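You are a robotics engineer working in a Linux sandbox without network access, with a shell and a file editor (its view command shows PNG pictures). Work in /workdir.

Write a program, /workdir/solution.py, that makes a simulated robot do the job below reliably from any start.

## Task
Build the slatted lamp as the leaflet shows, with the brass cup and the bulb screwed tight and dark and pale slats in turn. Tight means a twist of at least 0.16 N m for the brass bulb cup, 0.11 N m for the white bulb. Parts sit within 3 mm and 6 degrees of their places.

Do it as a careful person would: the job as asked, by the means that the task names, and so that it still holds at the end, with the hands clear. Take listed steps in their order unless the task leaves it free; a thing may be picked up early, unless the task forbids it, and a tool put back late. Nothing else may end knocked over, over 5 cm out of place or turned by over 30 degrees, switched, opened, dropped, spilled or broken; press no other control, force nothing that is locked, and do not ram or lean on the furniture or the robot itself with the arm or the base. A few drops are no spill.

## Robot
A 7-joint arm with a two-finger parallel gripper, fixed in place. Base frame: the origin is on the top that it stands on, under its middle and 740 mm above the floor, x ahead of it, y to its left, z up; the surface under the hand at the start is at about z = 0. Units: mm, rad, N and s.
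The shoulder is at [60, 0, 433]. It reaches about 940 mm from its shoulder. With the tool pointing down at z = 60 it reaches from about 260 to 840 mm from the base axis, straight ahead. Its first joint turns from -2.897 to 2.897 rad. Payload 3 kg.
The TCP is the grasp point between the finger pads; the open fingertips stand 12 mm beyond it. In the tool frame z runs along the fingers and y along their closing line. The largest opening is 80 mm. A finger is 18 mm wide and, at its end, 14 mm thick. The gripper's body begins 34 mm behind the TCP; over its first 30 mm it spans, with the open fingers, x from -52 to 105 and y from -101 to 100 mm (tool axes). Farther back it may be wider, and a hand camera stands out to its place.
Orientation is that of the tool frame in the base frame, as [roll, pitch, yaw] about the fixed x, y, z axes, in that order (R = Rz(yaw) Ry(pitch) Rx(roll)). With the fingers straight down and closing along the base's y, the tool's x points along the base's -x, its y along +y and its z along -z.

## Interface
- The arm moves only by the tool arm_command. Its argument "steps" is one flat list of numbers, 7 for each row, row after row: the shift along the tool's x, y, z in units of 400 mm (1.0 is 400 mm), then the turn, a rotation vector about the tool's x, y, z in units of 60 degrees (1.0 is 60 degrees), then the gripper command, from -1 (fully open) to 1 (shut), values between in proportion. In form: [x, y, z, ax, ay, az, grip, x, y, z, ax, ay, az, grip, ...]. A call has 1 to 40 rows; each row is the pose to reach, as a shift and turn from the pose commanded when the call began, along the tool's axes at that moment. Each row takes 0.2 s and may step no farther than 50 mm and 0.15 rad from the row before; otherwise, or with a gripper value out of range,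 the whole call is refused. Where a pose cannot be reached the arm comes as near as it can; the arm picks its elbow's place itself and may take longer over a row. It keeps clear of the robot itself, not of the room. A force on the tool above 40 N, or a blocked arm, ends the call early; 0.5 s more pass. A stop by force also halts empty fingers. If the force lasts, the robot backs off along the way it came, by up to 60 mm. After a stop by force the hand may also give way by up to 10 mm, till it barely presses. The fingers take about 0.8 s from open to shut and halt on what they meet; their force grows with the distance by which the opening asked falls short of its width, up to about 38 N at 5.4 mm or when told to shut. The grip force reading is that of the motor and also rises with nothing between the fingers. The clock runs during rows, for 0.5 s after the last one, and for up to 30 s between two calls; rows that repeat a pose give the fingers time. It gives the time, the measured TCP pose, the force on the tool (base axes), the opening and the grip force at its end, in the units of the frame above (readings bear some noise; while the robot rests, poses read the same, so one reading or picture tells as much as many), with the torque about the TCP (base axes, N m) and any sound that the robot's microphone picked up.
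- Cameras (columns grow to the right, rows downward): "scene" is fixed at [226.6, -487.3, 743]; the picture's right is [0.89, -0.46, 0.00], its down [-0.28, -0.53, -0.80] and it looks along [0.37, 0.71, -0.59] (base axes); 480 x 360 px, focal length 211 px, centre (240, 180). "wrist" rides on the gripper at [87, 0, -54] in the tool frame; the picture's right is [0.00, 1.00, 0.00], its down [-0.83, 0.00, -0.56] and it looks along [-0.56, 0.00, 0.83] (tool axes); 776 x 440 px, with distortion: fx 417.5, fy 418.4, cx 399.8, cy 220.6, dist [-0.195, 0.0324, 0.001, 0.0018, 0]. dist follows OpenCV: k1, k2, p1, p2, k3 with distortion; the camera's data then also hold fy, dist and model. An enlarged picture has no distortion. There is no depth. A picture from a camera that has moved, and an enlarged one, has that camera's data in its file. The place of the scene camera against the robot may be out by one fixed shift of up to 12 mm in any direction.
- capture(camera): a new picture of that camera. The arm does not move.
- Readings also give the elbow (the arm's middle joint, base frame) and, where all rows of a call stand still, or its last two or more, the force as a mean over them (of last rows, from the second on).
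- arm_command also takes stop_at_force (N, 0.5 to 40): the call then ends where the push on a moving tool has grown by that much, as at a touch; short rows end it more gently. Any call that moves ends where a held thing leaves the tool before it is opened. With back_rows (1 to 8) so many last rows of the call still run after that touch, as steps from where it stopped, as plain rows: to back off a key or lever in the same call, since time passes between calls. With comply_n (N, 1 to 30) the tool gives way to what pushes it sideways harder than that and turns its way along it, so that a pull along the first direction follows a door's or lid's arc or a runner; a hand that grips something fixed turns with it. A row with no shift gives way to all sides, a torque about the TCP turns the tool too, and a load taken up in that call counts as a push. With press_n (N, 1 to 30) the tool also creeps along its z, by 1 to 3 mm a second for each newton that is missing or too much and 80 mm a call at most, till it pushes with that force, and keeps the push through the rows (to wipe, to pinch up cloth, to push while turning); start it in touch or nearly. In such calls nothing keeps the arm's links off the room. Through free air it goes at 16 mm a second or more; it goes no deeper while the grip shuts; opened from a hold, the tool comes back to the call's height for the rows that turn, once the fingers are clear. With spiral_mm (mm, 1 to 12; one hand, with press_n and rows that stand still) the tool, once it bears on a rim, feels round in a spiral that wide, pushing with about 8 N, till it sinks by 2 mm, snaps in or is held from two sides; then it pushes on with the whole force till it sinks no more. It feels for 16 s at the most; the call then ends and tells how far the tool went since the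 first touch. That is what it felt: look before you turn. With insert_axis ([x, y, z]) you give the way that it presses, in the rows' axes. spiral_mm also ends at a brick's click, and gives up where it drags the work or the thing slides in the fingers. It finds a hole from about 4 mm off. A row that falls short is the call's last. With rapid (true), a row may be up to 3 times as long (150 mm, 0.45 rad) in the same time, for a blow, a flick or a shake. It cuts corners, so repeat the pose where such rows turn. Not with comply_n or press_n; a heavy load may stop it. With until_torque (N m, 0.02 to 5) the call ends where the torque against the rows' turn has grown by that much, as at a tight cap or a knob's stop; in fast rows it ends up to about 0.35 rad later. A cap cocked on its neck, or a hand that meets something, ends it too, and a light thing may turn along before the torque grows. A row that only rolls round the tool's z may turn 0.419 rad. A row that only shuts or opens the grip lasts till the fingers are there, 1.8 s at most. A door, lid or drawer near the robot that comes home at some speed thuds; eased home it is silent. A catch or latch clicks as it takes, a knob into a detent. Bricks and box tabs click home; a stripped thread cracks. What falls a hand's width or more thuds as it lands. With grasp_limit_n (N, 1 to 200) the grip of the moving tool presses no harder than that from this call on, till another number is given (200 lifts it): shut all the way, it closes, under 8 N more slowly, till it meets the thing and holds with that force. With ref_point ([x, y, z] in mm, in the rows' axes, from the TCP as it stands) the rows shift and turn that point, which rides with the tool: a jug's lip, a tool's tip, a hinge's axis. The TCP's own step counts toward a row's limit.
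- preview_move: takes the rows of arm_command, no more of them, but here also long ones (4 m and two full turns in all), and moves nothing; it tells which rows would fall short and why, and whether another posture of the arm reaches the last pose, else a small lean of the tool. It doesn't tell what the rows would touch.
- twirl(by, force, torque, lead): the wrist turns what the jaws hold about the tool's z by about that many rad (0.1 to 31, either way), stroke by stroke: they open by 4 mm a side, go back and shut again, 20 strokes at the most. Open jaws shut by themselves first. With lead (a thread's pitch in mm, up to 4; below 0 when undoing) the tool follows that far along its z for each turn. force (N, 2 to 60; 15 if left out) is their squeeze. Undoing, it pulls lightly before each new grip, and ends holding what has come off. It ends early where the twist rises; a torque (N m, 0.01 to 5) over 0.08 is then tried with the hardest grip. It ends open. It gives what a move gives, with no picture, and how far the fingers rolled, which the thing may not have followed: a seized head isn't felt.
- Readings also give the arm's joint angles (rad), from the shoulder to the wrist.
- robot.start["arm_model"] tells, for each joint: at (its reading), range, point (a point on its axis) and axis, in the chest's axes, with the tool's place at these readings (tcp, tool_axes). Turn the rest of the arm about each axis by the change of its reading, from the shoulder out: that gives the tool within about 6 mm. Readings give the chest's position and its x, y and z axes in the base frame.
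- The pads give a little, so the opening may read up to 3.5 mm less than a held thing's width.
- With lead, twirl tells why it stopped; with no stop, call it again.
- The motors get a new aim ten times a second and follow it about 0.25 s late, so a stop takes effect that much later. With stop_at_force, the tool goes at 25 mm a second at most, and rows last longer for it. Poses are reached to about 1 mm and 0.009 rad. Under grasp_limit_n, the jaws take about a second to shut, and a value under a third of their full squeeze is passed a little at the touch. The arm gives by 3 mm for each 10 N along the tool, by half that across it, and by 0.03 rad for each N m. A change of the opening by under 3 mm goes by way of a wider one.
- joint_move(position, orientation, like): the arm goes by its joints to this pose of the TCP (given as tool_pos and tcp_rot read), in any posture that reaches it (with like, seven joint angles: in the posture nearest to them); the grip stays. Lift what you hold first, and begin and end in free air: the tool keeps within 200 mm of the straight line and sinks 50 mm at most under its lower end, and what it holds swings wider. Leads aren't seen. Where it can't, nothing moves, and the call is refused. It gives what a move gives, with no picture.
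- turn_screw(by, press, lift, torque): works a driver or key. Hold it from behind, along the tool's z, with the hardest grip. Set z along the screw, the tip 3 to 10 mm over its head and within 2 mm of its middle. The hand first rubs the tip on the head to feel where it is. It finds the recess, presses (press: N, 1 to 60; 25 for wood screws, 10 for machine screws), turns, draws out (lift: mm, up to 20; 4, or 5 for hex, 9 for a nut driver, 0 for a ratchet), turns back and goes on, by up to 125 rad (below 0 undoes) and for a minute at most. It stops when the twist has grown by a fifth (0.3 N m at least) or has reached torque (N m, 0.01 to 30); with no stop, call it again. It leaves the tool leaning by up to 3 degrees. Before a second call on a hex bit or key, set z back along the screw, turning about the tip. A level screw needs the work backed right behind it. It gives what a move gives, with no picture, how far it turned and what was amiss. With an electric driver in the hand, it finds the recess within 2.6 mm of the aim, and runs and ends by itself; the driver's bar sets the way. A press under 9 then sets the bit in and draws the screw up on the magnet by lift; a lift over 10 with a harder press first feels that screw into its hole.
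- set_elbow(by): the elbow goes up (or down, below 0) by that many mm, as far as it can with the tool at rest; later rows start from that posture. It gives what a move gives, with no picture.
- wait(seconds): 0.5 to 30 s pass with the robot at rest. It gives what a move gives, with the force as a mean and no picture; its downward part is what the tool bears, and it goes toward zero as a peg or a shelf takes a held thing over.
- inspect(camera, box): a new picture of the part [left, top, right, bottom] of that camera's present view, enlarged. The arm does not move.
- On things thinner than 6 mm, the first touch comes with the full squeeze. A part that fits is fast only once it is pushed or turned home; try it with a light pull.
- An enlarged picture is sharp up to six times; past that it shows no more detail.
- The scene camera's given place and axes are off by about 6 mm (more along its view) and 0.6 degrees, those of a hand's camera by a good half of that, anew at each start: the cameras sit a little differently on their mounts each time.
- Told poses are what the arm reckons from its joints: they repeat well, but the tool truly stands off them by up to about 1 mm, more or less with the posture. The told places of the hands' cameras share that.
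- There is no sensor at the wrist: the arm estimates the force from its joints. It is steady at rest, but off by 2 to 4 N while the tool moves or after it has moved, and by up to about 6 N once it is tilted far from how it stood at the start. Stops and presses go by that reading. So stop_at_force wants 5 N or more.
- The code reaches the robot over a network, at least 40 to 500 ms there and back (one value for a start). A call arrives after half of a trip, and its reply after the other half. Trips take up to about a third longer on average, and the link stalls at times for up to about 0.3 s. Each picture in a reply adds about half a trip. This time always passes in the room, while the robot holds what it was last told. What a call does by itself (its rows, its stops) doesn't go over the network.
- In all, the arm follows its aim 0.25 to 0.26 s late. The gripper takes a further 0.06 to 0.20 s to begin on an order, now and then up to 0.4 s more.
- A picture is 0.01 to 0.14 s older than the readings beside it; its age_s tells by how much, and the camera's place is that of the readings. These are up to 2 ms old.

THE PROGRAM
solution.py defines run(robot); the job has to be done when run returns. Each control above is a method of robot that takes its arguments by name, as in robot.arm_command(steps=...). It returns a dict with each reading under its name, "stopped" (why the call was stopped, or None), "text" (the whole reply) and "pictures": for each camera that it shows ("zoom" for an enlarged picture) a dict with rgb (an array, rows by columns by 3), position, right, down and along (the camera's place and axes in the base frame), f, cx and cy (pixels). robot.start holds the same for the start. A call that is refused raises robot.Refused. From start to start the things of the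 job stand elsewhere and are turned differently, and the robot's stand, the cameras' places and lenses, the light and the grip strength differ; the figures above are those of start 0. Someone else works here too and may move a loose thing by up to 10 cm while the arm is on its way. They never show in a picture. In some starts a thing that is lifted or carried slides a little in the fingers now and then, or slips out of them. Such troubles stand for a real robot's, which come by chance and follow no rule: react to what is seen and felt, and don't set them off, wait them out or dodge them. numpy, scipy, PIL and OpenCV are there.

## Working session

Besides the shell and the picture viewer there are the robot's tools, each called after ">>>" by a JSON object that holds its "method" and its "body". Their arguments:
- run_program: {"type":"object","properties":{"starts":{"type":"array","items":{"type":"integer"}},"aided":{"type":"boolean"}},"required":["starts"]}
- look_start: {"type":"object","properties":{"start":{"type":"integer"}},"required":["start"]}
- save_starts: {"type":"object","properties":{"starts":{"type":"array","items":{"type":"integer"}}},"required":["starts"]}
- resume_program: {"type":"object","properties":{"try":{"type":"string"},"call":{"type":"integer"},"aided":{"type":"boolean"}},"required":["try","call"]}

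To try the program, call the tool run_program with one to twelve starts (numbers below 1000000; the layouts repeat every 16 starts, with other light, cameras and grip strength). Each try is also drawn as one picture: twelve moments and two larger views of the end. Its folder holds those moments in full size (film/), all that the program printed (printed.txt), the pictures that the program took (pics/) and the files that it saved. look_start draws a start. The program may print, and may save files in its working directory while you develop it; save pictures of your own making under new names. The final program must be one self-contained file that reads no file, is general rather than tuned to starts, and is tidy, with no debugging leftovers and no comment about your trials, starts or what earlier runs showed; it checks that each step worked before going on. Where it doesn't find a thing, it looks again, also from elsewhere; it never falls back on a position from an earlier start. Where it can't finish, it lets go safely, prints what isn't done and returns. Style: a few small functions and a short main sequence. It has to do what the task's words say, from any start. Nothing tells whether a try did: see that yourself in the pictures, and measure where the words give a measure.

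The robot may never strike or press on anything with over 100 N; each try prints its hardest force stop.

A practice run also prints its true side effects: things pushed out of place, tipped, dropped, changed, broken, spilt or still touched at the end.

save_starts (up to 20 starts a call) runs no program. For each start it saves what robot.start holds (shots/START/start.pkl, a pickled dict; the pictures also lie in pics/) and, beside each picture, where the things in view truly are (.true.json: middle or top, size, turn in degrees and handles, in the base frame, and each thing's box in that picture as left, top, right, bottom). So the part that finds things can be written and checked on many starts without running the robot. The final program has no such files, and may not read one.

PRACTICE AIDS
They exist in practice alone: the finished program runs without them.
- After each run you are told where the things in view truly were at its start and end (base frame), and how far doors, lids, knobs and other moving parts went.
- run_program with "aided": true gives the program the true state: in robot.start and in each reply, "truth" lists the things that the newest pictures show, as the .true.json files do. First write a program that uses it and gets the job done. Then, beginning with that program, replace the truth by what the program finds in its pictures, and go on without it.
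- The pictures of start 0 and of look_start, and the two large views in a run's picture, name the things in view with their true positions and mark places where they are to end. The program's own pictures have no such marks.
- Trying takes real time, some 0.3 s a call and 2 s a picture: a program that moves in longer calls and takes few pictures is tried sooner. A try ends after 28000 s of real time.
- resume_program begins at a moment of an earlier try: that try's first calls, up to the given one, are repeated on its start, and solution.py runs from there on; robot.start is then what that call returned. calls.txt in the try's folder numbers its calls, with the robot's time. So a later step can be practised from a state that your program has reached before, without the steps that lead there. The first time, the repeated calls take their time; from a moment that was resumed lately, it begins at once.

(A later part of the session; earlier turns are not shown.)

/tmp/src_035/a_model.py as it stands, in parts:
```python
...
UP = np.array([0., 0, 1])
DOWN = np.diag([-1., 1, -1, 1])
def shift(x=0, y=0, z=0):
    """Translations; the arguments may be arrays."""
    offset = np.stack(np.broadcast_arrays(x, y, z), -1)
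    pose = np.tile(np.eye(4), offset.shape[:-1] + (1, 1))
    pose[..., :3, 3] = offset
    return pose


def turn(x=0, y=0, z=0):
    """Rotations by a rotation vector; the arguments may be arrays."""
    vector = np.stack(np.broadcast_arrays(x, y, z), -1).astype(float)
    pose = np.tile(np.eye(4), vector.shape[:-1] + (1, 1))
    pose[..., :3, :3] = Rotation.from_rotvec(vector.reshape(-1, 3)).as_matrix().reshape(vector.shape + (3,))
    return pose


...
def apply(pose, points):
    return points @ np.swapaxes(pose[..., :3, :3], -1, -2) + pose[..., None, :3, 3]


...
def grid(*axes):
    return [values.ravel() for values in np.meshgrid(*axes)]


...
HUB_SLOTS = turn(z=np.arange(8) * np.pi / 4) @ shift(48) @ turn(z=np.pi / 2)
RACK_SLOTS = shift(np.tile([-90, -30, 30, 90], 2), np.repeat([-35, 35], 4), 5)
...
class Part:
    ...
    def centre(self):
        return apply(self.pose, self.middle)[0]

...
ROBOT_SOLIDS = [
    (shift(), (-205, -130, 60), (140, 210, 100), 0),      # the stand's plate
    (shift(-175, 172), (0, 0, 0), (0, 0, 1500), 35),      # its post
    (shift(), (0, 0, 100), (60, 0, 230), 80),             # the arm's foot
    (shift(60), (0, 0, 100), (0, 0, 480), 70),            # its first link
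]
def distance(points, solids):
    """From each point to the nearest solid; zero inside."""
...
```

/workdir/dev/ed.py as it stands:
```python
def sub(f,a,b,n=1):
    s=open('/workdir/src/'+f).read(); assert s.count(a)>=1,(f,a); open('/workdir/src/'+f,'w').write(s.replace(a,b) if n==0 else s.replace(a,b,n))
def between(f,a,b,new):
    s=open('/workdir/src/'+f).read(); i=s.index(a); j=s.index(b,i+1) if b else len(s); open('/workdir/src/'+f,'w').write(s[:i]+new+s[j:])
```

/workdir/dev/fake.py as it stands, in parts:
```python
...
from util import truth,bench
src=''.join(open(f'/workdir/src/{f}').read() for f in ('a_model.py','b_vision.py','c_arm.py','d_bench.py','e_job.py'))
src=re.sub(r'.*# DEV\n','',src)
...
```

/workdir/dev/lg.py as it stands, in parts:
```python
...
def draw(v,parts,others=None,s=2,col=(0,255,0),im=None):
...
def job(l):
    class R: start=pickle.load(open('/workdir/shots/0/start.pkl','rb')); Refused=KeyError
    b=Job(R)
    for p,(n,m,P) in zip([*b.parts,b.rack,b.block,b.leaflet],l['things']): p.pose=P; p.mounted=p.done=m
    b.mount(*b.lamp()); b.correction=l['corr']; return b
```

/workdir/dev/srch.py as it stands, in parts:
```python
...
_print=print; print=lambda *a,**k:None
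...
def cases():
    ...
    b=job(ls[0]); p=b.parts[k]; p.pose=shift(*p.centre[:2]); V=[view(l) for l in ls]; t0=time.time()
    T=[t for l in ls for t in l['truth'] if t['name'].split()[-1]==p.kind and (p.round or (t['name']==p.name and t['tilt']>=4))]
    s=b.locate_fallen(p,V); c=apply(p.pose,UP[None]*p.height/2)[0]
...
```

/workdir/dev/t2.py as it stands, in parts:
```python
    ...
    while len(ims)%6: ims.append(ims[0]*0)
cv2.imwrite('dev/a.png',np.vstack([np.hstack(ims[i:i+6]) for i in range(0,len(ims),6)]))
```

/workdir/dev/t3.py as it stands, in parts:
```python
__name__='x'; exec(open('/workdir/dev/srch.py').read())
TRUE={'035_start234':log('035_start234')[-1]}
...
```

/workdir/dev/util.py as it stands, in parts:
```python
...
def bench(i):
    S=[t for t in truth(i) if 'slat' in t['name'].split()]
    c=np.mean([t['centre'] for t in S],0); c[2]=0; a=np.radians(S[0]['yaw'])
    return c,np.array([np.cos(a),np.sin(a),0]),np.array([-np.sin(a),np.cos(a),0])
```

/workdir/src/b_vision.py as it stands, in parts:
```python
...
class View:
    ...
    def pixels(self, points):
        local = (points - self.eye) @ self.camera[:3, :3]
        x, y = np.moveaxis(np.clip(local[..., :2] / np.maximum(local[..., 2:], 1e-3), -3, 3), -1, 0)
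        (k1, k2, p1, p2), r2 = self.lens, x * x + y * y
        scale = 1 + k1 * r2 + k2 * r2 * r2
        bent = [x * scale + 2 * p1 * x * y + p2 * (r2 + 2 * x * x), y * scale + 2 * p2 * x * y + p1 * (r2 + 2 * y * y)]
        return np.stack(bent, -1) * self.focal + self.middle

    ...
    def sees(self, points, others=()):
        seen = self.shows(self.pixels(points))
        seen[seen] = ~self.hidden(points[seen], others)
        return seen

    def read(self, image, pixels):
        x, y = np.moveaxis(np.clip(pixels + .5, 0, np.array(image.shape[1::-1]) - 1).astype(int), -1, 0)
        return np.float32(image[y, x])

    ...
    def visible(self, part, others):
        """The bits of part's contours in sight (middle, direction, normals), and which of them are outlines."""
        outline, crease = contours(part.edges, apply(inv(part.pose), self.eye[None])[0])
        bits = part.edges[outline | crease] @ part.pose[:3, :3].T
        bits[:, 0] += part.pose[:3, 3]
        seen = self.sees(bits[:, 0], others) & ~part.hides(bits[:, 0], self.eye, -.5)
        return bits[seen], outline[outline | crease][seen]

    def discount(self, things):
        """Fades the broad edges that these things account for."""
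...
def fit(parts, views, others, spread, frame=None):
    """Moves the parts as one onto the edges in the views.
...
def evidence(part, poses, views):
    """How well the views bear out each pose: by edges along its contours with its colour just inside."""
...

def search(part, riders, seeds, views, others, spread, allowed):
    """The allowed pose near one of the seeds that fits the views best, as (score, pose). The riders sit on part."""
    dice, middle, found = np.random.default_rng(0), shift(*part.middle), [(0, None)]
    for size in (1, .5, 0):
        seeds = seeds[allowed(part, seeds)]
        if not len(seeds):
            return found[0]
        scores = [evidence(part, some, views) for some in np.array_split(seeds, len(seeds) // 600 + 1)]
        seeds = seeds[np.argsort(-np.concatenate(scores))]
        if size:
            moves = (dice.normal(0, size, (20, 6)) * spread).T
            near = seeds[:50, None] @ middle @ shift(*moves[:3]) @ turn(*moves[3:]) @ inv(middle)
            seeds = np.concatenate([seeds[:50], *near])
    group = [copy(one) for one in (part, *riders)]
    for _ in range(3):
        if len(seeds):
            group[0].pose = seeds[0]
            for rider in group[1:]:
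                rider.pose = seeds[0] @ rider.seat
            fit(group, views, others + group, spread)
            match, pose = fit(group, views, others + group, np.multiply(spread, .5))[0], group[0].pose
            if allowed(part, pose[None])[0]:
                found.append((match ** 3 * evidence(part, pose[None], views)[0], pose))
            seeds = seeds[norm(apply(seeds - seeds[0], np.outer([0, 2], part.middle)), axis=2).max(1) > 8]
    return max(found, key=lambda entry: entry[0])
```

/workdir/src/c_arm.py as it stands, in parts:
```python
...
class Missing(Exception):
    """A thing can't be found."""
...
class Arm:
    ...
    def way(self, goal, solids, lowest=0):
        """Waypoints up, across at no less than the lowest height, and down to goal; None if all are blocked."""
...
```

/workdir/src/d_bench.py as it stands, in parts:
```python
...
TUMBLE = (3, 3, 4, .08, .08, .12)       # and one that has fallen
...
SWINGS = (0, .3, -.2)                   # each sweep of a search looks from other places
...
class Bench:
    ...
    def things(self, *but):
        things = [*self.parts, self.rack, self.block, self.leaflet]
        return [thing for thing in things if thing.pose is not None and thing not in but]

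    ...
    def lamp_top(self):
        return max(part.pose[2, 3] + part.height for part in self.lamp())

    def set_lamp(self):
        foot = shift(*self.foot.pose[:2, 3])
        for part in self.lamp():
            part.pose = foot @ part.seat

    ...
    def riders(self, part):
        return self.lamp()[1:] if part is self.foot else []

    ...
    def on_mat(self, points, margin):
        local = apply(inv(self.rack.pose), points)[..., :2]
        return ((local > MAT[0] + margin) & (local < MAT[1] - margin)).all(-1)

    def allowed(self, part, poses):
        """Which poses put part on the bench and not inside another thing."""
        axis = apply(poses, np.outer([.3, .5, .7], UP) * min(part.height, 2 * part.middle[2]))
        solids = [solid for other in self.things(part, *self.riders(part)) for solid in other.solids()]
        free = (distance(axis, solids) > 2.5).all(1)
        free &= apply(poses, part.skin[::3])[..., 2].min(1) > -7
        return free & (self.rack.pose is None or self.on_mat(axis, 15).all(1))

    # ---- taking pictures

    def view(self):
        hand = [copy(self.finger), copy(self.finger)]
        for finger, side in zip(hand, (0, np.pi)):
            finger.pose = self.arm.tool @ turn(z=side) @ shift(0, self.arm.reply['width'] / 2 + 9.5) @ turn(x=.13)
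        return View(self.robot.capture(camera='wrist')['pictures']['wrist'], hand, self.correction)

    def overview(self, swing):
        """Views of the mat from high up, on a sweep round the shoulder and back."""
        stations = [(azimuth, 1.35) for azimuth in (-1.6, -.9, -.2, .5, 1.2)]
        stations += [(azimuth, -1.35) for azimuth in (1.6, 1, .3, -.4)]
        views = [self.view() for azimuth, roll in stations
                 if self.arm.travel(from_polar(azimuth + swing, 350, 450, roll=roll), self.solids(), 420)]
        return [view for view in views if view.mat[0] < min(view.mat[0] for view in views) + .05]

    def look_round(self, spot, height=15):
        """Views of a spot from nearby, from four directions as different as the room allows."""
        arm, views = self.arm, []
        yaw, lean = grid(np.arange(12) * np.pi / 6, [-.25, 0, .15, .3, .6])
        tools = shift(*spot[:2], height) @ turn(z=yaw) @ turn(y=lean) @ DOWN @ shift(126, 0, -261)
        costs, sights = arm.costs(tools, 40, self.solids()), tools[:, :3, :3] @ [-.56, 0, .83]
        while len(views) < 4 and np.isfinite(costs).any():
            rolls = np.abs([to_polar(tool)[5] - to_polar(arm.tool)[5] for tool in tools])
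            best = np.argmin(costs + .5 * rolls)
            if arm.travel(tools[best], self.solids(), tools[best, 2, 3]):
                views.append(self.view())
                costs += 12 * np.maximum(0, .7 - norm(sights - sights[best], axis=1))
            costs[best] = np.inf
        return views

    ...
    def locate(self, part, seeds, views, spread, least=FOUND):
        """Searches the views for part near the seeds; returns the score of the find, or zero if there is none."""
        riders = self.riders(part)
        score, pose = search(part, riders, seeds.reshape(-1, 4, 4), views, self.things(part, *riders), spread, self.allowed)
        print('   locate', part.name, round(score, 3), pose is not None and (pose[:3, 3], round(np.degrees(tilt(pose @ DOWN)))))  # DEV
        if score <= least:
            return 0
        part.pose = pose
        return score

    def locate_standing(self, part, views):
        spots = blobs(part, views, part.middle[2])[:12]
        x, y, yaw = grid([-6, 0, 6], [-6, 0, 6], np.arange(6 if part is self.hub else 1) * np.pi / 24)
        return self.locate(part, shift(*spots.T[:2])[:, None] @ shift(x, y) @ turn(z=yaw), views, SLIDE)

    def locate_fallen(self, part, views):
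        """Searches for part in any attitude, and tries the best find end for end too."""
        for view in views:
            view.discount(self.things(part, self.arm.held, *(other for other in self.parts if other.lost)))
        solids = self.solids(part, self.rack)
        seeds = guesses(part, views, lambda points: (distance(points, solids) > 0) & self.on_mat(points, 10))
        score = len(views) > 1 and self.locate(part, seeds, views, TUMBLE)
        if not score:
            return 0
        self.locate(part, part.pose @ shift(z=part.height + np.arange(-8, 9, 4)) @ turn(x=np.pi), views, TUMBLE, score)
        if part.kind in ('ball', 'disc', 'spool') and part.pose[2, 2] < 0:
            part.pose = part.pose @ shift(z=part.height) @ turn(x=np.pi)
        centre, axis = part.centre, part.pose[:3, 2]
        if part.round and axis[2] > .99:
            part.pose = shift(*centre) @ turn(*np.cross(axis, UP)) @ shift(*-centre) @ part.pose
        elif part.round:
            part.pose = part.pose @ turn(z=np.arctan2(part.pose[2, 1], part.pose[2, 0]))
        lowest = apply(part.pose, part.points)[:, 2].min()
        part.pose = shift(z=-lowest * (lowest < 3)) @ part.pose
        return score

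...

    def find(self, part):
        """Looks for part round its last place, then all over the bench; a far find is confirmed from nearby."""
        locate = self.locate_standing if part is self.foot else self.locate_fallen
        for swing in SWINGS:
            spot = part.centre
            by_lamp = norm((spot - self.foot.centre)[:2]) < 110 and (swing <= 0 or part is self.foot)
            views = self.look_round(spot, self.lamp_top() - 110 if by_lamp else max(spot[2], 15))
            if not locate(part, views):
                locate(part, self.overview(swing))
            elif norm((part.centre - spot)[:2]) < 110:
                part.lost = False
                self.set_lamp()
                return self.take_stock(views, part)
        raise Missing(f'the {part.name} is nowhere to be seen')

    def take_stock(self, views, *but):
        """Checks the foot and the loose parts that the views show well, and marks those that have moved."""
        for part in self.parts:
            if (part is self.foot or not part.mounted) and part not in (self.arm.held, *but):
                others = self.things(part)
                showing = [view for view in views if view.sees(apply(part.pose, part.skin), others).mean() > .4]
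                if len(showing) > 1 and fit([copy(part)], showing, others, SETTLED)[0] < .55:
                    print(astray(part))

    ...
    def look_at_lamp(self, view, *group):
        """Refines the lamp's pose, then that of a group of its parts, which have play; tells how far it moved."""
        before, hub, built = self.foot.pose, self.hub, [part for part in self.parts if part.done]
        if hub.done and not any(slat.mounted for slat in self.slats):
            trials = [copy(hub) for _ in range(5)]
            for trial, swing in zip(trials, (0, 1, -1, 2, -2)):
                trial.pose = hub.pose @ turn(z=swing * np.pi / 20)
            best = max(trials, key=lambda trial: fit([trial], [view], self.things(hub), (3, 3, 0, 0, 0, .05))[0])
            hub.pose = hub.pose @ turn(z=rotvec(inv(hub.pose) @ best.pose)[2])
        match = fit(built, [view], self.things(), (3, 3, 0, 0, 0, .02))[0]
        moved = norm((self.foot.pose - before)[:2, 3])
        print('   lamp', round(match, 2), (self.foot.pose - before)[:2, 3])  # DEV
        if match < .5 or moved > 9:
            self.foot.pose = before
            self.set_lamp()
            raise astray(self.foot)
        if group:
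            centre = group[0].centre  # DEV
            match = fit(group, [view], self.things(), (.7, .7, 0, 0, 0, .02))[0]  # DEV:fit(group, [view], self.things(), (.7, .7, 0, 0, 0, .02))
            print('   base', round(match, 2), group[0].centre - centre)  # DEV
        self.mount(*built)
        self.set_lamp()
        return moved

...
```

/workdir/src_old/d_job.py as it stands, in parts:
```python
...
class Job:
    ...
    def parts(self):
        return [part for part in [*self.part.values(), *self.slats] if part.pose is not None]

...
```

```bash
cd /workdir; kill 8158; cat > /tmp/e.py <<'E'
exec(open('dev/ed.py').read())
sub('d_bench.py','''    def view(self):
        hand = [copy(self.finger), copy(self.finger)]
''','''    def view(self, load=None):
        """A picture from where the hand is, with the fingers and the load in the way."""
        hand = [copy(part) for part in (self.finger, self.finger, load) if part]
''')
sub('d_bench.py','views = [self.view() for azimuth','views = [self.view(self.arm.held) for azimuth')
sub('d_bench.py','views.append(self.view())','views.append(self.view(arm.held))')
sub('d_bench.py','''        tools = shift(*spot[:2], height) @ turn(z=yaw) @ turn(y=lean) @ DOWN @ shift(126, 0, -261)
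''','''        standoff = shift(0, 0, -315) if arm.held else shift(126, 0, -261)
        tools = shift(*spot[:2], height) @ turn(z=yaw) @ turn(y=lean) @ DOWN @ standoff
''')
sub('d_bench.py','''        if hub.done and not any(''','''        if sum(len(view.visible(part, self.things(part))[0]) for part in built) < 30:   # it is behind the held hub
            return 0
        if hub.done and not any(''')
sub('d_bench.py','distance(axis, solids) > 2.5','distance(axis, solids) > 1')
between('b_vision.py','def search(',None,'''def leaders(part, poses, views, count):
    """So many of the poses that the views bear out best, no two of them alike."""
    scores = [evidence(part, some, views) for some in np.array_split(poses, len(poses) // 600 + 1)]
    poses, best = poses[np.argsort(-np.concatenate(scores))], []
    while len(poses) and len(best) < count:
        best.append(poses[0])
        poses = poses[norm(apply(poses - poses[0], np.outer([0, 2], part.middle)), axis=2).max(1) > 8]
    return np.array(best)


def search(part, riders, seeds, views, others, spread, allowed, tries):
    """The allowed pose near one of the seeds that fits the views best, as (score, pose). The riders sit on part."""
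    dice, middle, found = np.random.default_rng(0), shift(*part.middle), [(0, None)]
    for size, count in ((1, 5 * tries), (.5, 3 * tries), (0, tries)):
        seeds = seeds[allowed(part, seeds)]
        if not len(seeds):
            return found[0]
        seeds = leaders(part, seeds, views, count)
        if size:
            moves = (dice.normal(0, size, (40, 6)) * spread).T
            near = seeds[:, None] @ middle @ shift(*moves[:3]) @ turn(*moves[3:]) @ inv(middle)
            seeds = np.concatenate([seeds, *near])
    group = [copy(one) for one in (part, *riders)]
    for seed in seeds:
        group[0].pose = seed
        for rider in group[1:]:
            rider.pose = seed @ rider.seat
        fit(group, views, others + group, spread)
        match, pose = fit(group, views, others + group, np.multiply(spread, .5))[0], group[0].pose
        if allowed(part, pose[None])[0]:
            found.append((match ** 3 * evidence(part, pose[None], views)[0], pose))
    return max(found, key=lambda entry: entry[0])
''')
sub('d_bench.py','''        score, pose = search(part, riders, seeds.reshape(-1, 4, 4), views, self.things(part, *riders), spread, self.allowed)
''','''        score, pose = search(part, riders, seeds.reshape(-1, 4, 4), views, self.things(part, *riders), spread,
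                             self.allowed, tries=12 if part.kind == 'slat' else 3)
''')
E
python3 /tmp/e.py; time bash dev/par.sh dev/srch.py
```

```text
ok   173.0 walnut cone 4 2s 0.41 err 0.6 dtilt 0 ([564.0, -263.0, 14.0], 0)
ok   173.2 cherry spool 4 3s 0.27 err 1.2 dtilt 0 ([478.0, -35.0, 16.0], 0)
ok   173.4 brass cup 4 2s 0.42 err 1.1 dtilt 0 ([473.0, -100.0, 24.0], 0)
ok   173.6 maple slat 3 5s 0.29 err 0.6 dtilt 0 ([278.0, -379.0, 14.0], 100)
ok   173.8 walnut slat 3 5s 0.24 err 0.9 dtilt 0 ([200.0, -332.0, 62.0], 8)
ok   173.10 maple slat 3 4s 0.13 err 0.9 dtilt 0 ([97.0, -386.0, 15.0], 90)
ok   173.12 walnut slat 4 5s 0.29 err 1.1 dtilt 0 ([38.0, -146.0, 4.0], 90)
ok   174.1 maple ball 4 3s 0.39 err 1.4 dtilt 50 ([676.0, -193.0, 23.0], 115)
ok   174.3 cherry spool 3 2s 0.24 err 1.5 dtilt 0 ([627.0, -141.0, 16.0], 0)
ok   174.5 brass cup 4 2s 0.32 err 1.1 dtilt 0 ([246.0, -175.0, 24.0], 0)
ok   174.7 walnut slat 3 4s 0.2 err 1.0 dtilt 0 ([175.0, -354.0, 19.0], 105)
none 174.9 maple slat 4 5s 0 err 999 dtilt 0 None
ok   174.11 walnut slat 4 6s 0.25 err 1.1 dtilt 0 ([265.0, -381.0, 14.0], 100)
ok   174.13 maple slat 4 7s 0.32 err 0.8 dtilt 0 ([418.0, -339.0, 15.0], 90)
ok   175.0 walnut cone 4 3s 0.43 err 1.1 dtilt 0 ([559.0, -277.0, 14.0], 0)
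ok   175.2 cherry spool 2 1s 0.14 err 1.0 dtilt 0 ([544.0, -393.0, 16.0], 0)
ok   175.4 brass cup 3 2s 0.38 err 1.0 dtilt 0 ([664.0, -181.0, 24.0], 0)
ok   175.6 walnut slat 4 7s 0.24 err 1.1 dtilt 0 ([158.0, -131.0, 15.0], 90)
ok   175.8 walnut slat 4 7s 0.27 err 0.5 dtilt 0 ([158.0, -131.0, 15.0], 90)
WRONG 175.10 maple slat 4 6s 0.08 err 343.8 dtilt 75 ([191.0, -268.0, 65.0], 14)
ok   175.12 maple slat 4 6s 0.24 err 1.1 dtilt 0 ([160.0, -353.0, 19.0], 104)
ok   182.1 maple ball 3 2s 0.38 err 0.6 dtilt 0 ([560.0, 282.0, 20.0], 0)
ok   182.3 cherry spool 3 2s 0.21 err 0.4 dtilt 0 ([651.0, 258.0, 16.0], 0)
ok   182.5 brass cup 4 2s 0.47 err 0.8 dtilt 0 ([641.0, 92.0, 24.0], 0)
ok   182.7 maple slat 3 4s 0.23 err 0.8 dtilt 0 ([546.0, 168.0, 15.0], 90)
ok   182.9 maple slat 4 6s 0.3 err 2.3 dtilt 1 ([358.0, -88.0, 4.0], 90)
WRONG 182.11 walnut slat 4 6s 0.14 err 999 dtilt 0 None
ok   182.13 walnut slat 3 4s 0.19 err 0.8 dtilt 0 ([430.0, 150.0, 62.0], 8)
ok   035_start231:81 maple slat 9 11s 0.17 err 3.4 dtilt 0 ([322.0, -456.0, 4.0], 90)
ok   035_start231:26 cherry spool 4 3s 0.18 err 0.9 dtilt 0 ([431.0, -180.0, 16.0], 0)
ok   035_start234:89 maple slat 4 8s 0.25 err 0.8 dtilt 0 ([255.0, 209.0, 20.0], 90)
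ok   035_start234:99 maple slat 4 6s 0.26 err 0.4 dtilt 0 ([255.0, 209.0, 20.0], 90)
WRONG 035_start234:107 maple slat 9 13s 0.08 err 349.3 dtilt 1 ([255.0, 209.0, 20.0], 90)
ok   035_start234:23 maple ball 4 2s 0.47 err 0.4 dtilt 0 ([316.0, 409.0, 20.0], 0)
MISS 031_start208:72 walnut slat 7 8s 0 err 109.1 dtilt 90 ([357.0, 297.0, 165.0], 90)
MISS 031_start222:64 walnut slat 4 5s 0 err 8.4 dtilt 8 ([131.0, -262.0, 62.0], 8)
ok   035_start230:39 white bulb 4 2s 0.19 err 1.1 dtilt 2 ([569.0, 661.0, 17.0], 78)
ok   173.1 red disc 4 2s 0.55 err 1.2 dtilt 0 ([372.0, -181.0, 8.0], 0)
ok   173.3 birch hub 3 3s 0.3 err 1.0 dtilt 0 ([594.0, 0.0, 12.0], 0)
ok   173.5 white bulb 4 2s 0.27 err 0.7 dtilt 0 ([517.0, -427.0, 40.0], 0)
ok   173.7 maple slat 4 7s 0.25 err 0.9 dtilt 0 ([278.0, -380.0, 14.0], 100)
ok   173.9 walnut slat 2 3s 0.14 err 0.3 dtilt 0 ([200.0, -332.0, 62.0], 8)
ok   173.11 maple slat 4 6s 0.35 err 0.7 dtilt 0 ([97.0, -386.0, 15.0], 90)
ok   174.0 walnut cone 3 1s 0.43 err 0.8 dtilt 0 ([465.0, -285.0, 14.0], 0)
ok   174.2 red disc 3 1s 0.54 err 0.6 dtilt 0 ([513.0, -380.0, 8.0], 0)
ok   174.4 birch hub 4 3s 0.37 err 0.7 dtilt 0 ([812.0, -156.0, 12.0], 0)
ok   174.6 white bulb 4 2s 0.2 err 0.6 dtilt 0 ([347.0, -399.0, 40.0], 0)
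ok   174.8 walnut slat 4 7s 0.3 err 1.3 dtilt 1 ([265.0, -381.0, 14.0], 100)
ok   174.10 walnut slat 4 6s 0.18 err 0.7 dtilt 0 ([122.0, -161.0, 50.0], 32)
ok   174.12 maple slat 3 5s 0.32 err 0.8 dtilt 0 ([107.0, -375.0, 15.0], 100)
ok   174.14 maple slat 3 5s 0.26 err 1.1 dtilt 0 ([107.0, -375.0, 15.0], 100)
ok   175.1 red disc 4 2s 0.51 err 0.9 dtilt 0 ([772.0, -298.0, 8.0], 0)
ok   175.3 birch hub 3 2s 0.31 err 1.0 dtilt 0 ([847.0, -184.0, 12.0], 0)
WRONG 175.5 white bulb 4 2s 0.15 err 8.4 dtilt 29 ([612.0, -45.0, 40.0], 0)
WRONG 175.7 maple slat 4 6s 0.26 err 341.4 dtilt 79 ([191.0, -268.0, 65.0], 14)
ok   175.9 walnut slat 3 5s 0.17 err 0.6 dtilt 0 ([158.0, -131.0, 15.0], 90)
WRONG 175.11 maple slat 3 5s 0.13 err 316.6 dtilt 79 ([191.0, -268.0, 65.0], 14)
ok   182.0 walnut cone 3 2s 0.39 err 0.6 dtilt 0 ([566.0, 64.0, 14.0], 0)
ok   182.2 red disc 3 1s 0.38 err 0.8 dtilt 0 ([514.0, 506.0, 8.0], 0)
ok   182.4 birch hub 3 3s 0.3 err 0.2 dtilt 0 ([710.0, 473.0, 12.0], 0)
ok   182.6 white bulb 4 3s 0.25 err 0.8 dtilt 0 ([561.0, 583.0, 40.0], 0)
WRONG 182.8 walnut slat 3 6s 0.14 err 999 dtilt 0 None
ok   182.10 maple slat 4 7s 0.24 err 1.0 dtilt 1 ([358.0, -88.0, 4.0], 90)
ok   182.12 maple slat 3 4s 0.25 err 0.8 dtilt 1 ([358.0, -88.0, 4.0], 90)
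WRONG 035_start231:73 maple slat 4 5s 0.15 err 251.2 dtilt 3 ([322.0, -456.0, 4.0], 90)
ok   035_start231:94 maple slat 9 13s 0.23 err 3.2 dtilt 0 ([322.0, -456.0, 4.0], 90)
ok   035_start234:75 maple slat 4 8s 0.28 err 0.6 dtilt 0 ([255.0, 209.0, 20.0], 90)
MISS 035_start234:93 maple slat 6 4s 0 err 37.5 dtilt 90 ([255.0, 209.0, 20.0], 90)
ok   035_start234:103 maple slat 4 6s 0.28 err 0.6 dtilt 0 ([255.0, 209.0, 20.0], 90)
ok   035_start234:120 maple slat 4 6s 0.28 err 0.7 dtilt 0 ([255.0, 209.0, 20.0], 90)
ok   031_start208:68 walnut slat 4 6s 0.13 err 0.7 dtilt 0 ([357.0, 297.0, 165.0], 90)
ok   031_start208:43 brass cup 4 2s 0.18 err 2.6 dtilt 2 ([503.0, 15.0, 14.0], 90)
ok   031_start222:22 red disc 4 2s 0.45 err 1.7 dtilt 0 ([503.0, -382.0, 8.0], 0)
ok   035_start236:28 red disc 4 2s 0.53 err 1.5 dtilt 180 ([593.0, 390.0, 8.0], 180)
real	3m5.399s
user	5m46.931s
sys	0m6.372s
```

```bash
cd /workdir; cat > dev/t4.py <<'E'
__name__='x'; exec(open('/workdir/dev/srch.py').read())
ims=[]
for tag,ls,k in cases():
    if tag not in sys.argv[1:]: continue
    b=job(ls[0]); p=b.parts[k]; p.pose=shift(*p.centre[:2]); V=[view(l) for l in ls]
    FOUND=0; s=b.locate_fallen(p,V); _print(tag,p.name,s,p.pose[:3,3],p.pose[:3,2],[round(float(v.sees(apply(p.pose,p.skin),b.things(p)).mean()),2) for v in V])
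    V.sort(key=lambda v:-v.sees(apply(p.pose,p.skin),b.things(p)).mean())
    for v in V[:3]:
        x,y=np.clip(v.pixels(p.centre[None])[0],[110,110],[666,330]).astype(int); cut=lambda a:a[y-110:y+110,x-110:x+110]
        im=np.ascontiguousarray(v.rgb[...,::-1]); ims+=[cut(im).copy(),cut(draw(v,[p],[],s=1))]
    while len(ims)%6: ims.append(ims[0]*0)
cv2.imwrite('dev/a.png',np.vstack([np.hstack(ims[i:i+6]) for i in range(0,len(ims),6)]))
E
OMP_NUM_THREADS=1 python3 dev/t4.py 175.7 175.5 182.11 182.8 035_start234:107 035_start231:73
```

```text
175.5 white bulb 0.1502291807561012 [590.29 -28.1    6.63] [ 0.39 -0.29  0.88] [1.0, 1.0, 1.0, 1.0]
175.7 maple slat 0.2646347388849631 [ -33.92 -563.14   74.57] [ 1.   -0.04 -0.05] [0.75, 0.0, 0.71, 0.0]
182.8 walnut slat 0.1427108865084093 [414.61  46.33  15.87] [-0.01  0.    1.  ] [0.91, 0.7, 0.6]
182.11 walnut slat 0.14332275143217982 [414.62  46.93  15.75] [-0. -0.  1.] [0.47, 0.79, 0.54, 0.68]
035_start231:73 maple slat 0.14900778321972682 [ 542.49 -642.81   34.23] [-1.   -0.04 -0.05] [0.0, 1.0, 1.0, 1.0]
035_start234:107 maple slat 0.07667894581739236 [544.25 462.47  36.72] [-0.01 -1.    0.02] [0.0, 1.0, 0.28, 1.0, 0.0, 0.47, 1.0, 0.0, 0.0]
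```

View /workdir/dev/a.png

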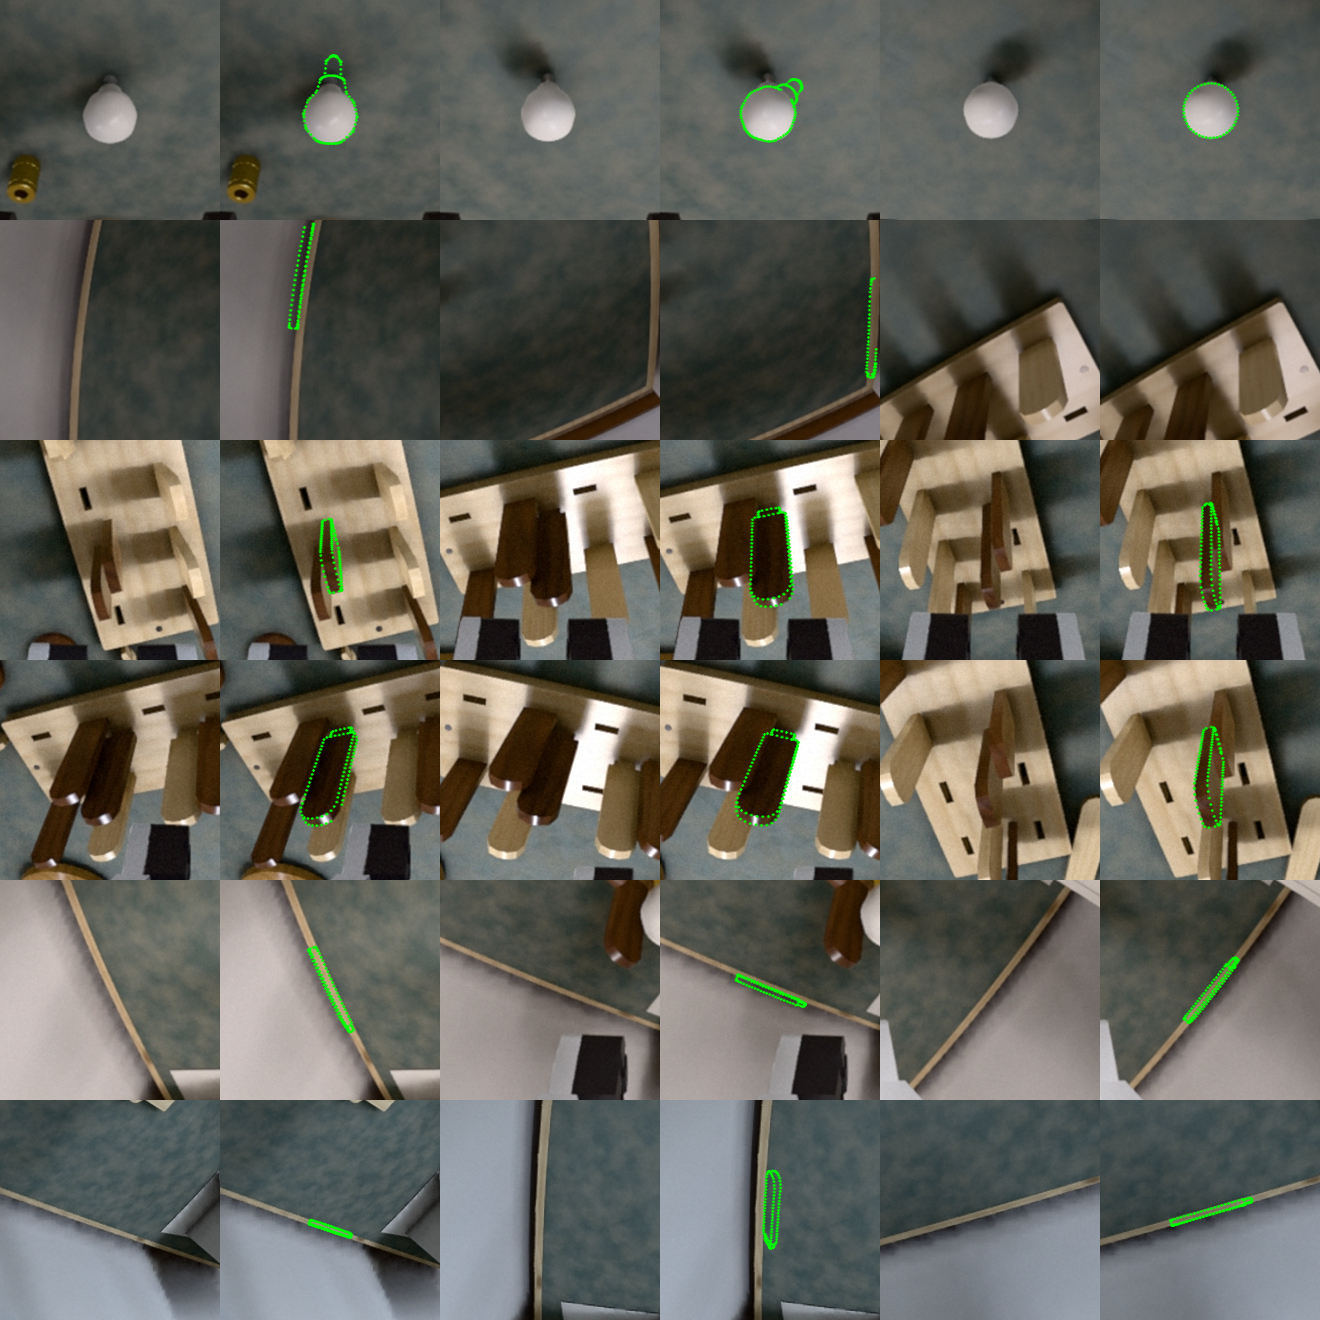

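```bash
cd /workdir; cat > /tmp/e.py <<'E'
exec(open('dev/ed.py').read())
between('d_bench.py','    def allowed(','    # ---- taking pictures','''    def allowed(self, part, poses):
        """Which poses put part on the bench, neither inside another thing nor in mid-air."""
        axis = apply(poses, np.outer([.3, .5, .7], UP) * min(part.height, 2 * part.middle[2]))
        solids = [solid for other in self.things(part, *self.riders(part)) for solid in other.solids()]
        skin = apply(poses, part.skin[::3])
        fine, lowest = (distance(axis, solids) > 1).all(1), skin[..., 2].min(1)
        raised = fine & (lowest > 10)
        fine[raised] = distance(skin[raised], solids + ROBOT_SOLIDS[:1]).min(1) < 10
        return fine & (lowest > -7) & (self.rack.pose is None or self.on_mat(axis, 15).all(1))

''')
sub('d_bench.py','''        score = len(views) > 1 and self.locate(part, seeds, views, TUMBLE)
        if not score:
            return 0
''','''        if not part.round:
            slots = np.concatenate([self.rack.pose @ RACK_SLOTS, self.hub.pose @ HUB_SLOTS])
            seeds = np.concatenate([seeds, *slots[:, None] @ turn(x=[-.13, 0, .13])])
        score = part.round and self.locate_standing(part, views)
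        score = self.locate(part, seeds, views, TUMBLE, max(1.1 * score, FOUND)) or score
        if not score:
            return 0
''')
sub('d_bench.py','''        for view in views:
            view.discount(''','''        if len(views) < 2:
            return 0
        for view in views:
            view.discount(''')
E
python3 /tmp/e.py; sed -i "s/(t\['name'\]==p.name and t\['tilt'\]>=4))\]/(t['name']==p.name and (t['tilt']>=4 or t['centre'][2]>70)))]/" dev/srch.py;  time bash dev/par.sh dev/srch.py > /tmp/s.txt; grep -v ^ok /tmp/s.txt; grep -c ^ok /tmp/s.txt; grep slat /tmp/s.txt | grep ^ok | awk '{print $7}' | sort -n | head -12 | xargs
```

```text
WRONG 173.10 maple slat 3 4s 0.15 err 7.2 dtilt 0 ([97.0, -386.0, 15.0], 90)
WRONG 174.9 maple slat 4 8s 0.16 err 999 dtilt 0 None
WRONG 175.10 maple slat 4 7s 0.08 err 343.8 dtilt 75 ([191.0, -268.0, 65.0], 14)
MISS 031_start208:72 walnut slat 7 7s 0 err 109.1 dtilt 90 ([357.0, 297.0, 165.0], 90)
WRONG 175.7 maple slat 4 5s 0.08 err 366.9 dtilt 75 ([191.0, -268.0, 65.0], 14)
MISS 035_start231:73 maple slat 4 3s 0 err 245.9 dtilt 90 ([322.0, -456.0, 4.0], 90)
MISS 035_start234:93 maple slat 6 5s 0 err 37.5 dtilt 90 ([255.0, 209.0, 20.0], 90)
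67
0.08 0.13 0.14 0.14 0.15 0.17 0.17 0.18 0.19 0.2 0.2 0.21
real	3m8.590s
user	5m55.580s
sys	0m6.298s
```

```bash
cd /workdir; grep slat /tmp/s.txt | grep ^ok | sort -k7 -n | head -5; OMP_NUM_THREADS=1 python3 dev/t4.py 173.10 174.9 175.10 175.7 031_start222:64
```

```text
ok   175.11 maple slat 3 4s 0.08 err 0.5 dtilt 0 ([191.0, -268.0, 65.0], 14)
ok   031_start208:68 walnut slat 4 7s 0.13 err 0.7 dtilt 0 ([357.0, 297.0, 165.0], 90)
ok   182.11 walnut slat 4 6s 0.14 err 0.9 dtilt 0 ([414.0, 47.0, 74.0], 0)
ok   182.8 walnut slat 3 4s 0.14 err 0.9 dtilt 0 ([414.0, 47.0, 74.0], 0)
ok   173.9 walnut slat 2 3s 0.15 err 0.3 dtilt 0 ([200.0, -332.0, 62.0], 8)
173.10 maple slat 0.14672671136462945 [  44.35 -361.9    15.76] [ 0.85 -0.53 -0.01] [1.0, 1.0, 1.0]
174.9 maple slat 0.1574232437175777 [ 129.39 -325.4     4.31] [-0.  0.  1.] [0.65, 0.65, 0.65, 0.65]
175.7 maple slat 0.08042313719254894 [-164.6  -290.06   12.04] [ 0.02 -1.    0.01] [0.0, 0.23, 1.0, 0.71]
175.10 maple slat 0.08315504201296922 [  47.61 -598.91   21.02] [1.   0.01 0.03] [0.49, 0.7, 0.0, 1.0]
031_start222:64 walnut slat 0.20544422113455474 [ 130.89 -255.02    5.28] [-0.01 -0.14  0.99] [0.68, 0.68, 0.35, 0.68]
```

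View /workdir/dev/a.png

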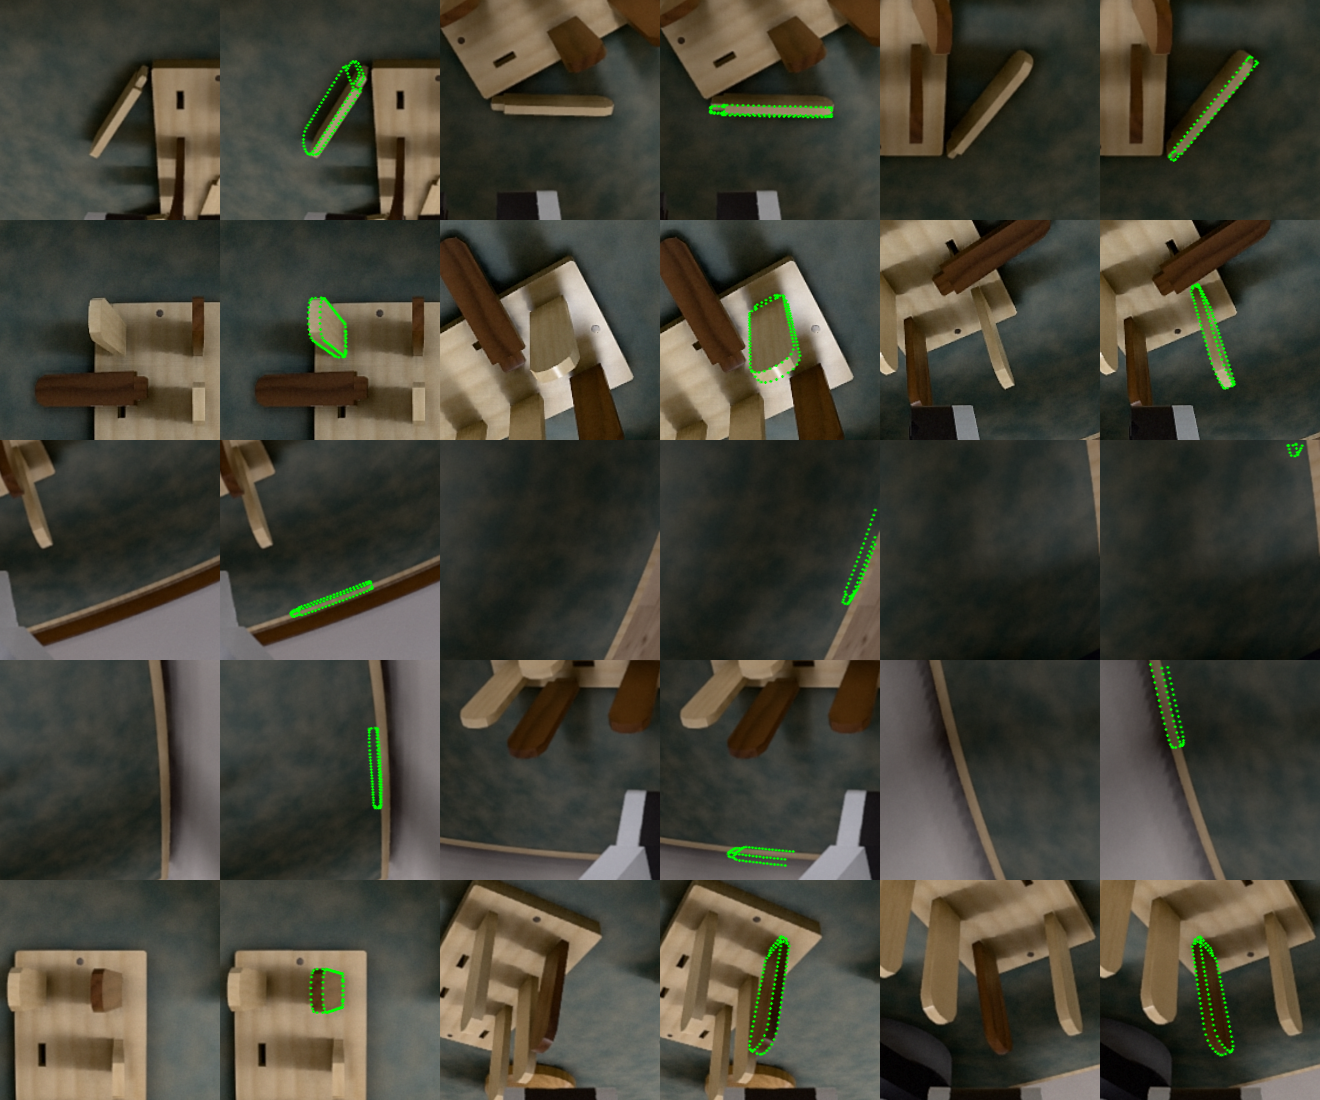

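```bash
cd /workdir; cat > /tmp/e.py <<'E'
exec(open('dev/ed.py').read())
sub('d_bench.py','self.on_mat(axis, 15).all(1))','self.on_mat(axis, 15 if part.round else 30).all(1))')
sub('d_bench.py','''        self.locate(part, part.pose @ shift(z=part.height + np.arange(-8, 9, 4)) @ turn(x=np.pi), views, TUMBLE, score)
''','''        slide, flip = grid([-10, 0, 10], [0, 1])
        self.locate(part, part.pose @ shift(z=slide + flip * part.height) @ turn(x=flip * np.pi), views, TUMBLE, 1.02 * score)
''')
sub('d_bench.py','self.on_mat(points, 10))','self.on_mat(points, 20))')
between('d_bench.py','    def find(self','    def take_stock','''    def find(self, part):
        """Looks for part round its last place, then all over the bench. Each find is confirmed from nearby."""
        locate, last = self.locate_standing if part is self.foot else self.locate_fallen, part.centre
        for swing in SWINGS:
            spot, swept = last, False
            for _ in range(4):
                by_lamp = norm((spot - self.foot.centre)[:2]) < 110 and (swing <= 0 or part is self.foot)
                views = self.look_round(spot, self.lamp_top() - 110 if by_lamp else max(spot[2], 15), swing)
                if not locate(part, views):
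                    if swept or not locate(part, self.overview(swing)):
                        break
                    swept = True
                elif norm((part.centre - spot)[:2]) < 110:
                    part.lost = False
                    self.set_lamp()
                    return self.take_stock(views, part)
                spot = part.centre
        raise Missing(f'the {part.name} is nowhere to be seen')

''')
sub('d_bench.py','def look_round(self, spot, height=15):','def look_round(self, spot, height=15, swing=0):')
sub('d_bench.py','yaw, lean = grid(np.arange(12) * np.pi / 6, [','yaw, lean = grid(np.arange(12) * np.pi / 6 + swing, [')
E
python3 /tmp/e.py; time bash dev/par.sh dev/srch.py > /tmp/s.txt; grep -v ^ok /tmp/s.txt; grep -c ^ok /tmp/s.txt; grep slat /tmp/s.txt | grep ^ok | sort -k7 -n | head -5; sort -k9 -n /tmp/s.txt | grep ^ok | tail -5; cat dev/surv.py
```

```text
WRONG 173.10 maple slat 3 5s 0.15 err 7.2 dtilt 0 ([97.0, -386.0, 15.0], 90)
WRONG 174.9 maple slat 4 9s 0.16 err 999 dtilt 0 None
MISS 031_start208:72 walnut slat 7 8s 0 err 109.1 dtilt 90 ([357.0, 297.0, 165.0], 90)
MISS 175.7 maple slat 4 6s 0 err 15.1 dtilt 14 ([191.0, -268.0, 65.0], 14)
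MISS 035_start231:73 maple slat 4 6s 0 err 245.9 dtilt 90 ([322.0, -456.0, 4.0], 90)
69
ok   175.11 maple slat 3 6s 0.08 err 0.5 dtilt 0 ([191.0, -268.0, 65.0], 14)
ok   031_start208:68 walnut slat 4 9s 0.13 err 0.7 dtilt 0 ([357.0, 297.0, 165.0], 90)
ok   182.11 walnut slat 4 7s 0.14 err 0.9 dtilt 0 ([414.0, 47.0, 74.0], 0)
ok   182.8 walnut slat 3 5s 0.14 err 0.9 dtilt 0 ([414.0, 47.0, 74.0], 0)
ok   173.9 walnut slat 2 4s 0.15 err 0.4 dtilt 0 ([200.0, -332.0, 62.0], 8)
ok   035_start236:28 red disc 4 4s 0.53 err 1.8 dtilt 180 ([593.0, 390.0, 8.0], 180)
ok   182.9 maple slat 4 7s 0.3 err 2.3 dtilt 1 ([358.0, -88.0, 4.0], 90)
ok   031_start208:43 brass cup 4 4s 0.18 err 2.6 dtilt 2 ([503.0, 15.0, 14.0], 90)
ok   035_start231:94 maple slat 9 16s 0.23 err 3.1 dtilt 0 ([322.0, -456.0, 4.0], 90)
ok   035_start231:81 maple slat 9 12s 0.17 err 3.8 dtilt 1 ([322.0, -456.0, 4.0], 90)
# offline replay of a survey from the pictures of a try: python3 dev/surv.py 201 [n views of the first sweep]
exec(open('/workdir/dev/lg.py').read())
import resource, json, os
run=sys.argv[1]
d=glob.glob(f'/workdir/runs/{run}' if '_' in run else f'/workdir/runs/*_start{run}')[-1]
F=sorted((f for f in glob.glob(d+'/pics/*_wrist.png') if '/000_' not in f),key=lambda f:int(f.split('/')[-1].split('_')[0]))
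CAM=None
def tool_of(p):
    R=np.transpose([p[k] for k in ('right','down','along')]); cam=shift(*p['position']); cam[:3,:3]=R
    m=shift(87,0,-54); m[:3,:3]=np.transpose([[0,1,0],[-.83,0,-.56],[-.56,0,.83]]); 
    u,s,vt=np.linalg.svd(m[:3,:3]); m[:3,:3]=u@vt
    return cam@inv(m)
def mk(f,corr):
    p=load(f); t=tool_of(p)
    hand=[P0('black finger',t@turn(z=a)@shift(0,49.5)@turn(x=.13)) for a in (0,np.pi)]
    return View(p,hand,corr)
def rss(tag): print(f'      [{tag}] cpu {time.process_time():.1f}s peak {resource.getrusage(0).ru_maxrss/1024:.0f} MB')
class R:
    start=pickle.load(open('/workdir/shots/0/start.pkl','rb'))
b=Bench(R); b.arm.get_ready=lambda:None
pos=[0]
def overview(swing):
    out=[]
    while pos[0]<len(F) and len(out)<9 and tool_of(load(F[pos[0]]))[2,3]>440: out.append(mk(F[pos[0]],b.correction)); pos[0]+=1
    rss(f'overview {len(out)}'); return out
def look_round(*a):
    out=[mk(f,b.correction) for f in F[pos[0]:pos[0]+4]]; rss('round'); return out
b.overview,b.look_round=overview,look_round
_c=calibrate
def calibrate(*a):
    r=_c(*a); rss('calibrate'); print(_c.last if hasattr(_c,'last') else calibrate.last); return r
_l=Bench.locate
def locate(self,part,*a,**k):
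    r=_l(self,part,*a,**k)
    if len(sys.argv)>2: rss(part.name)
    return r
Bench.locate=locate
rss('begin')
try: b.survey()
except Exception as e: print(repr(e))
rss('end')
real	3m56.751s
user	7m19.791s
sys	0m7.818s
```

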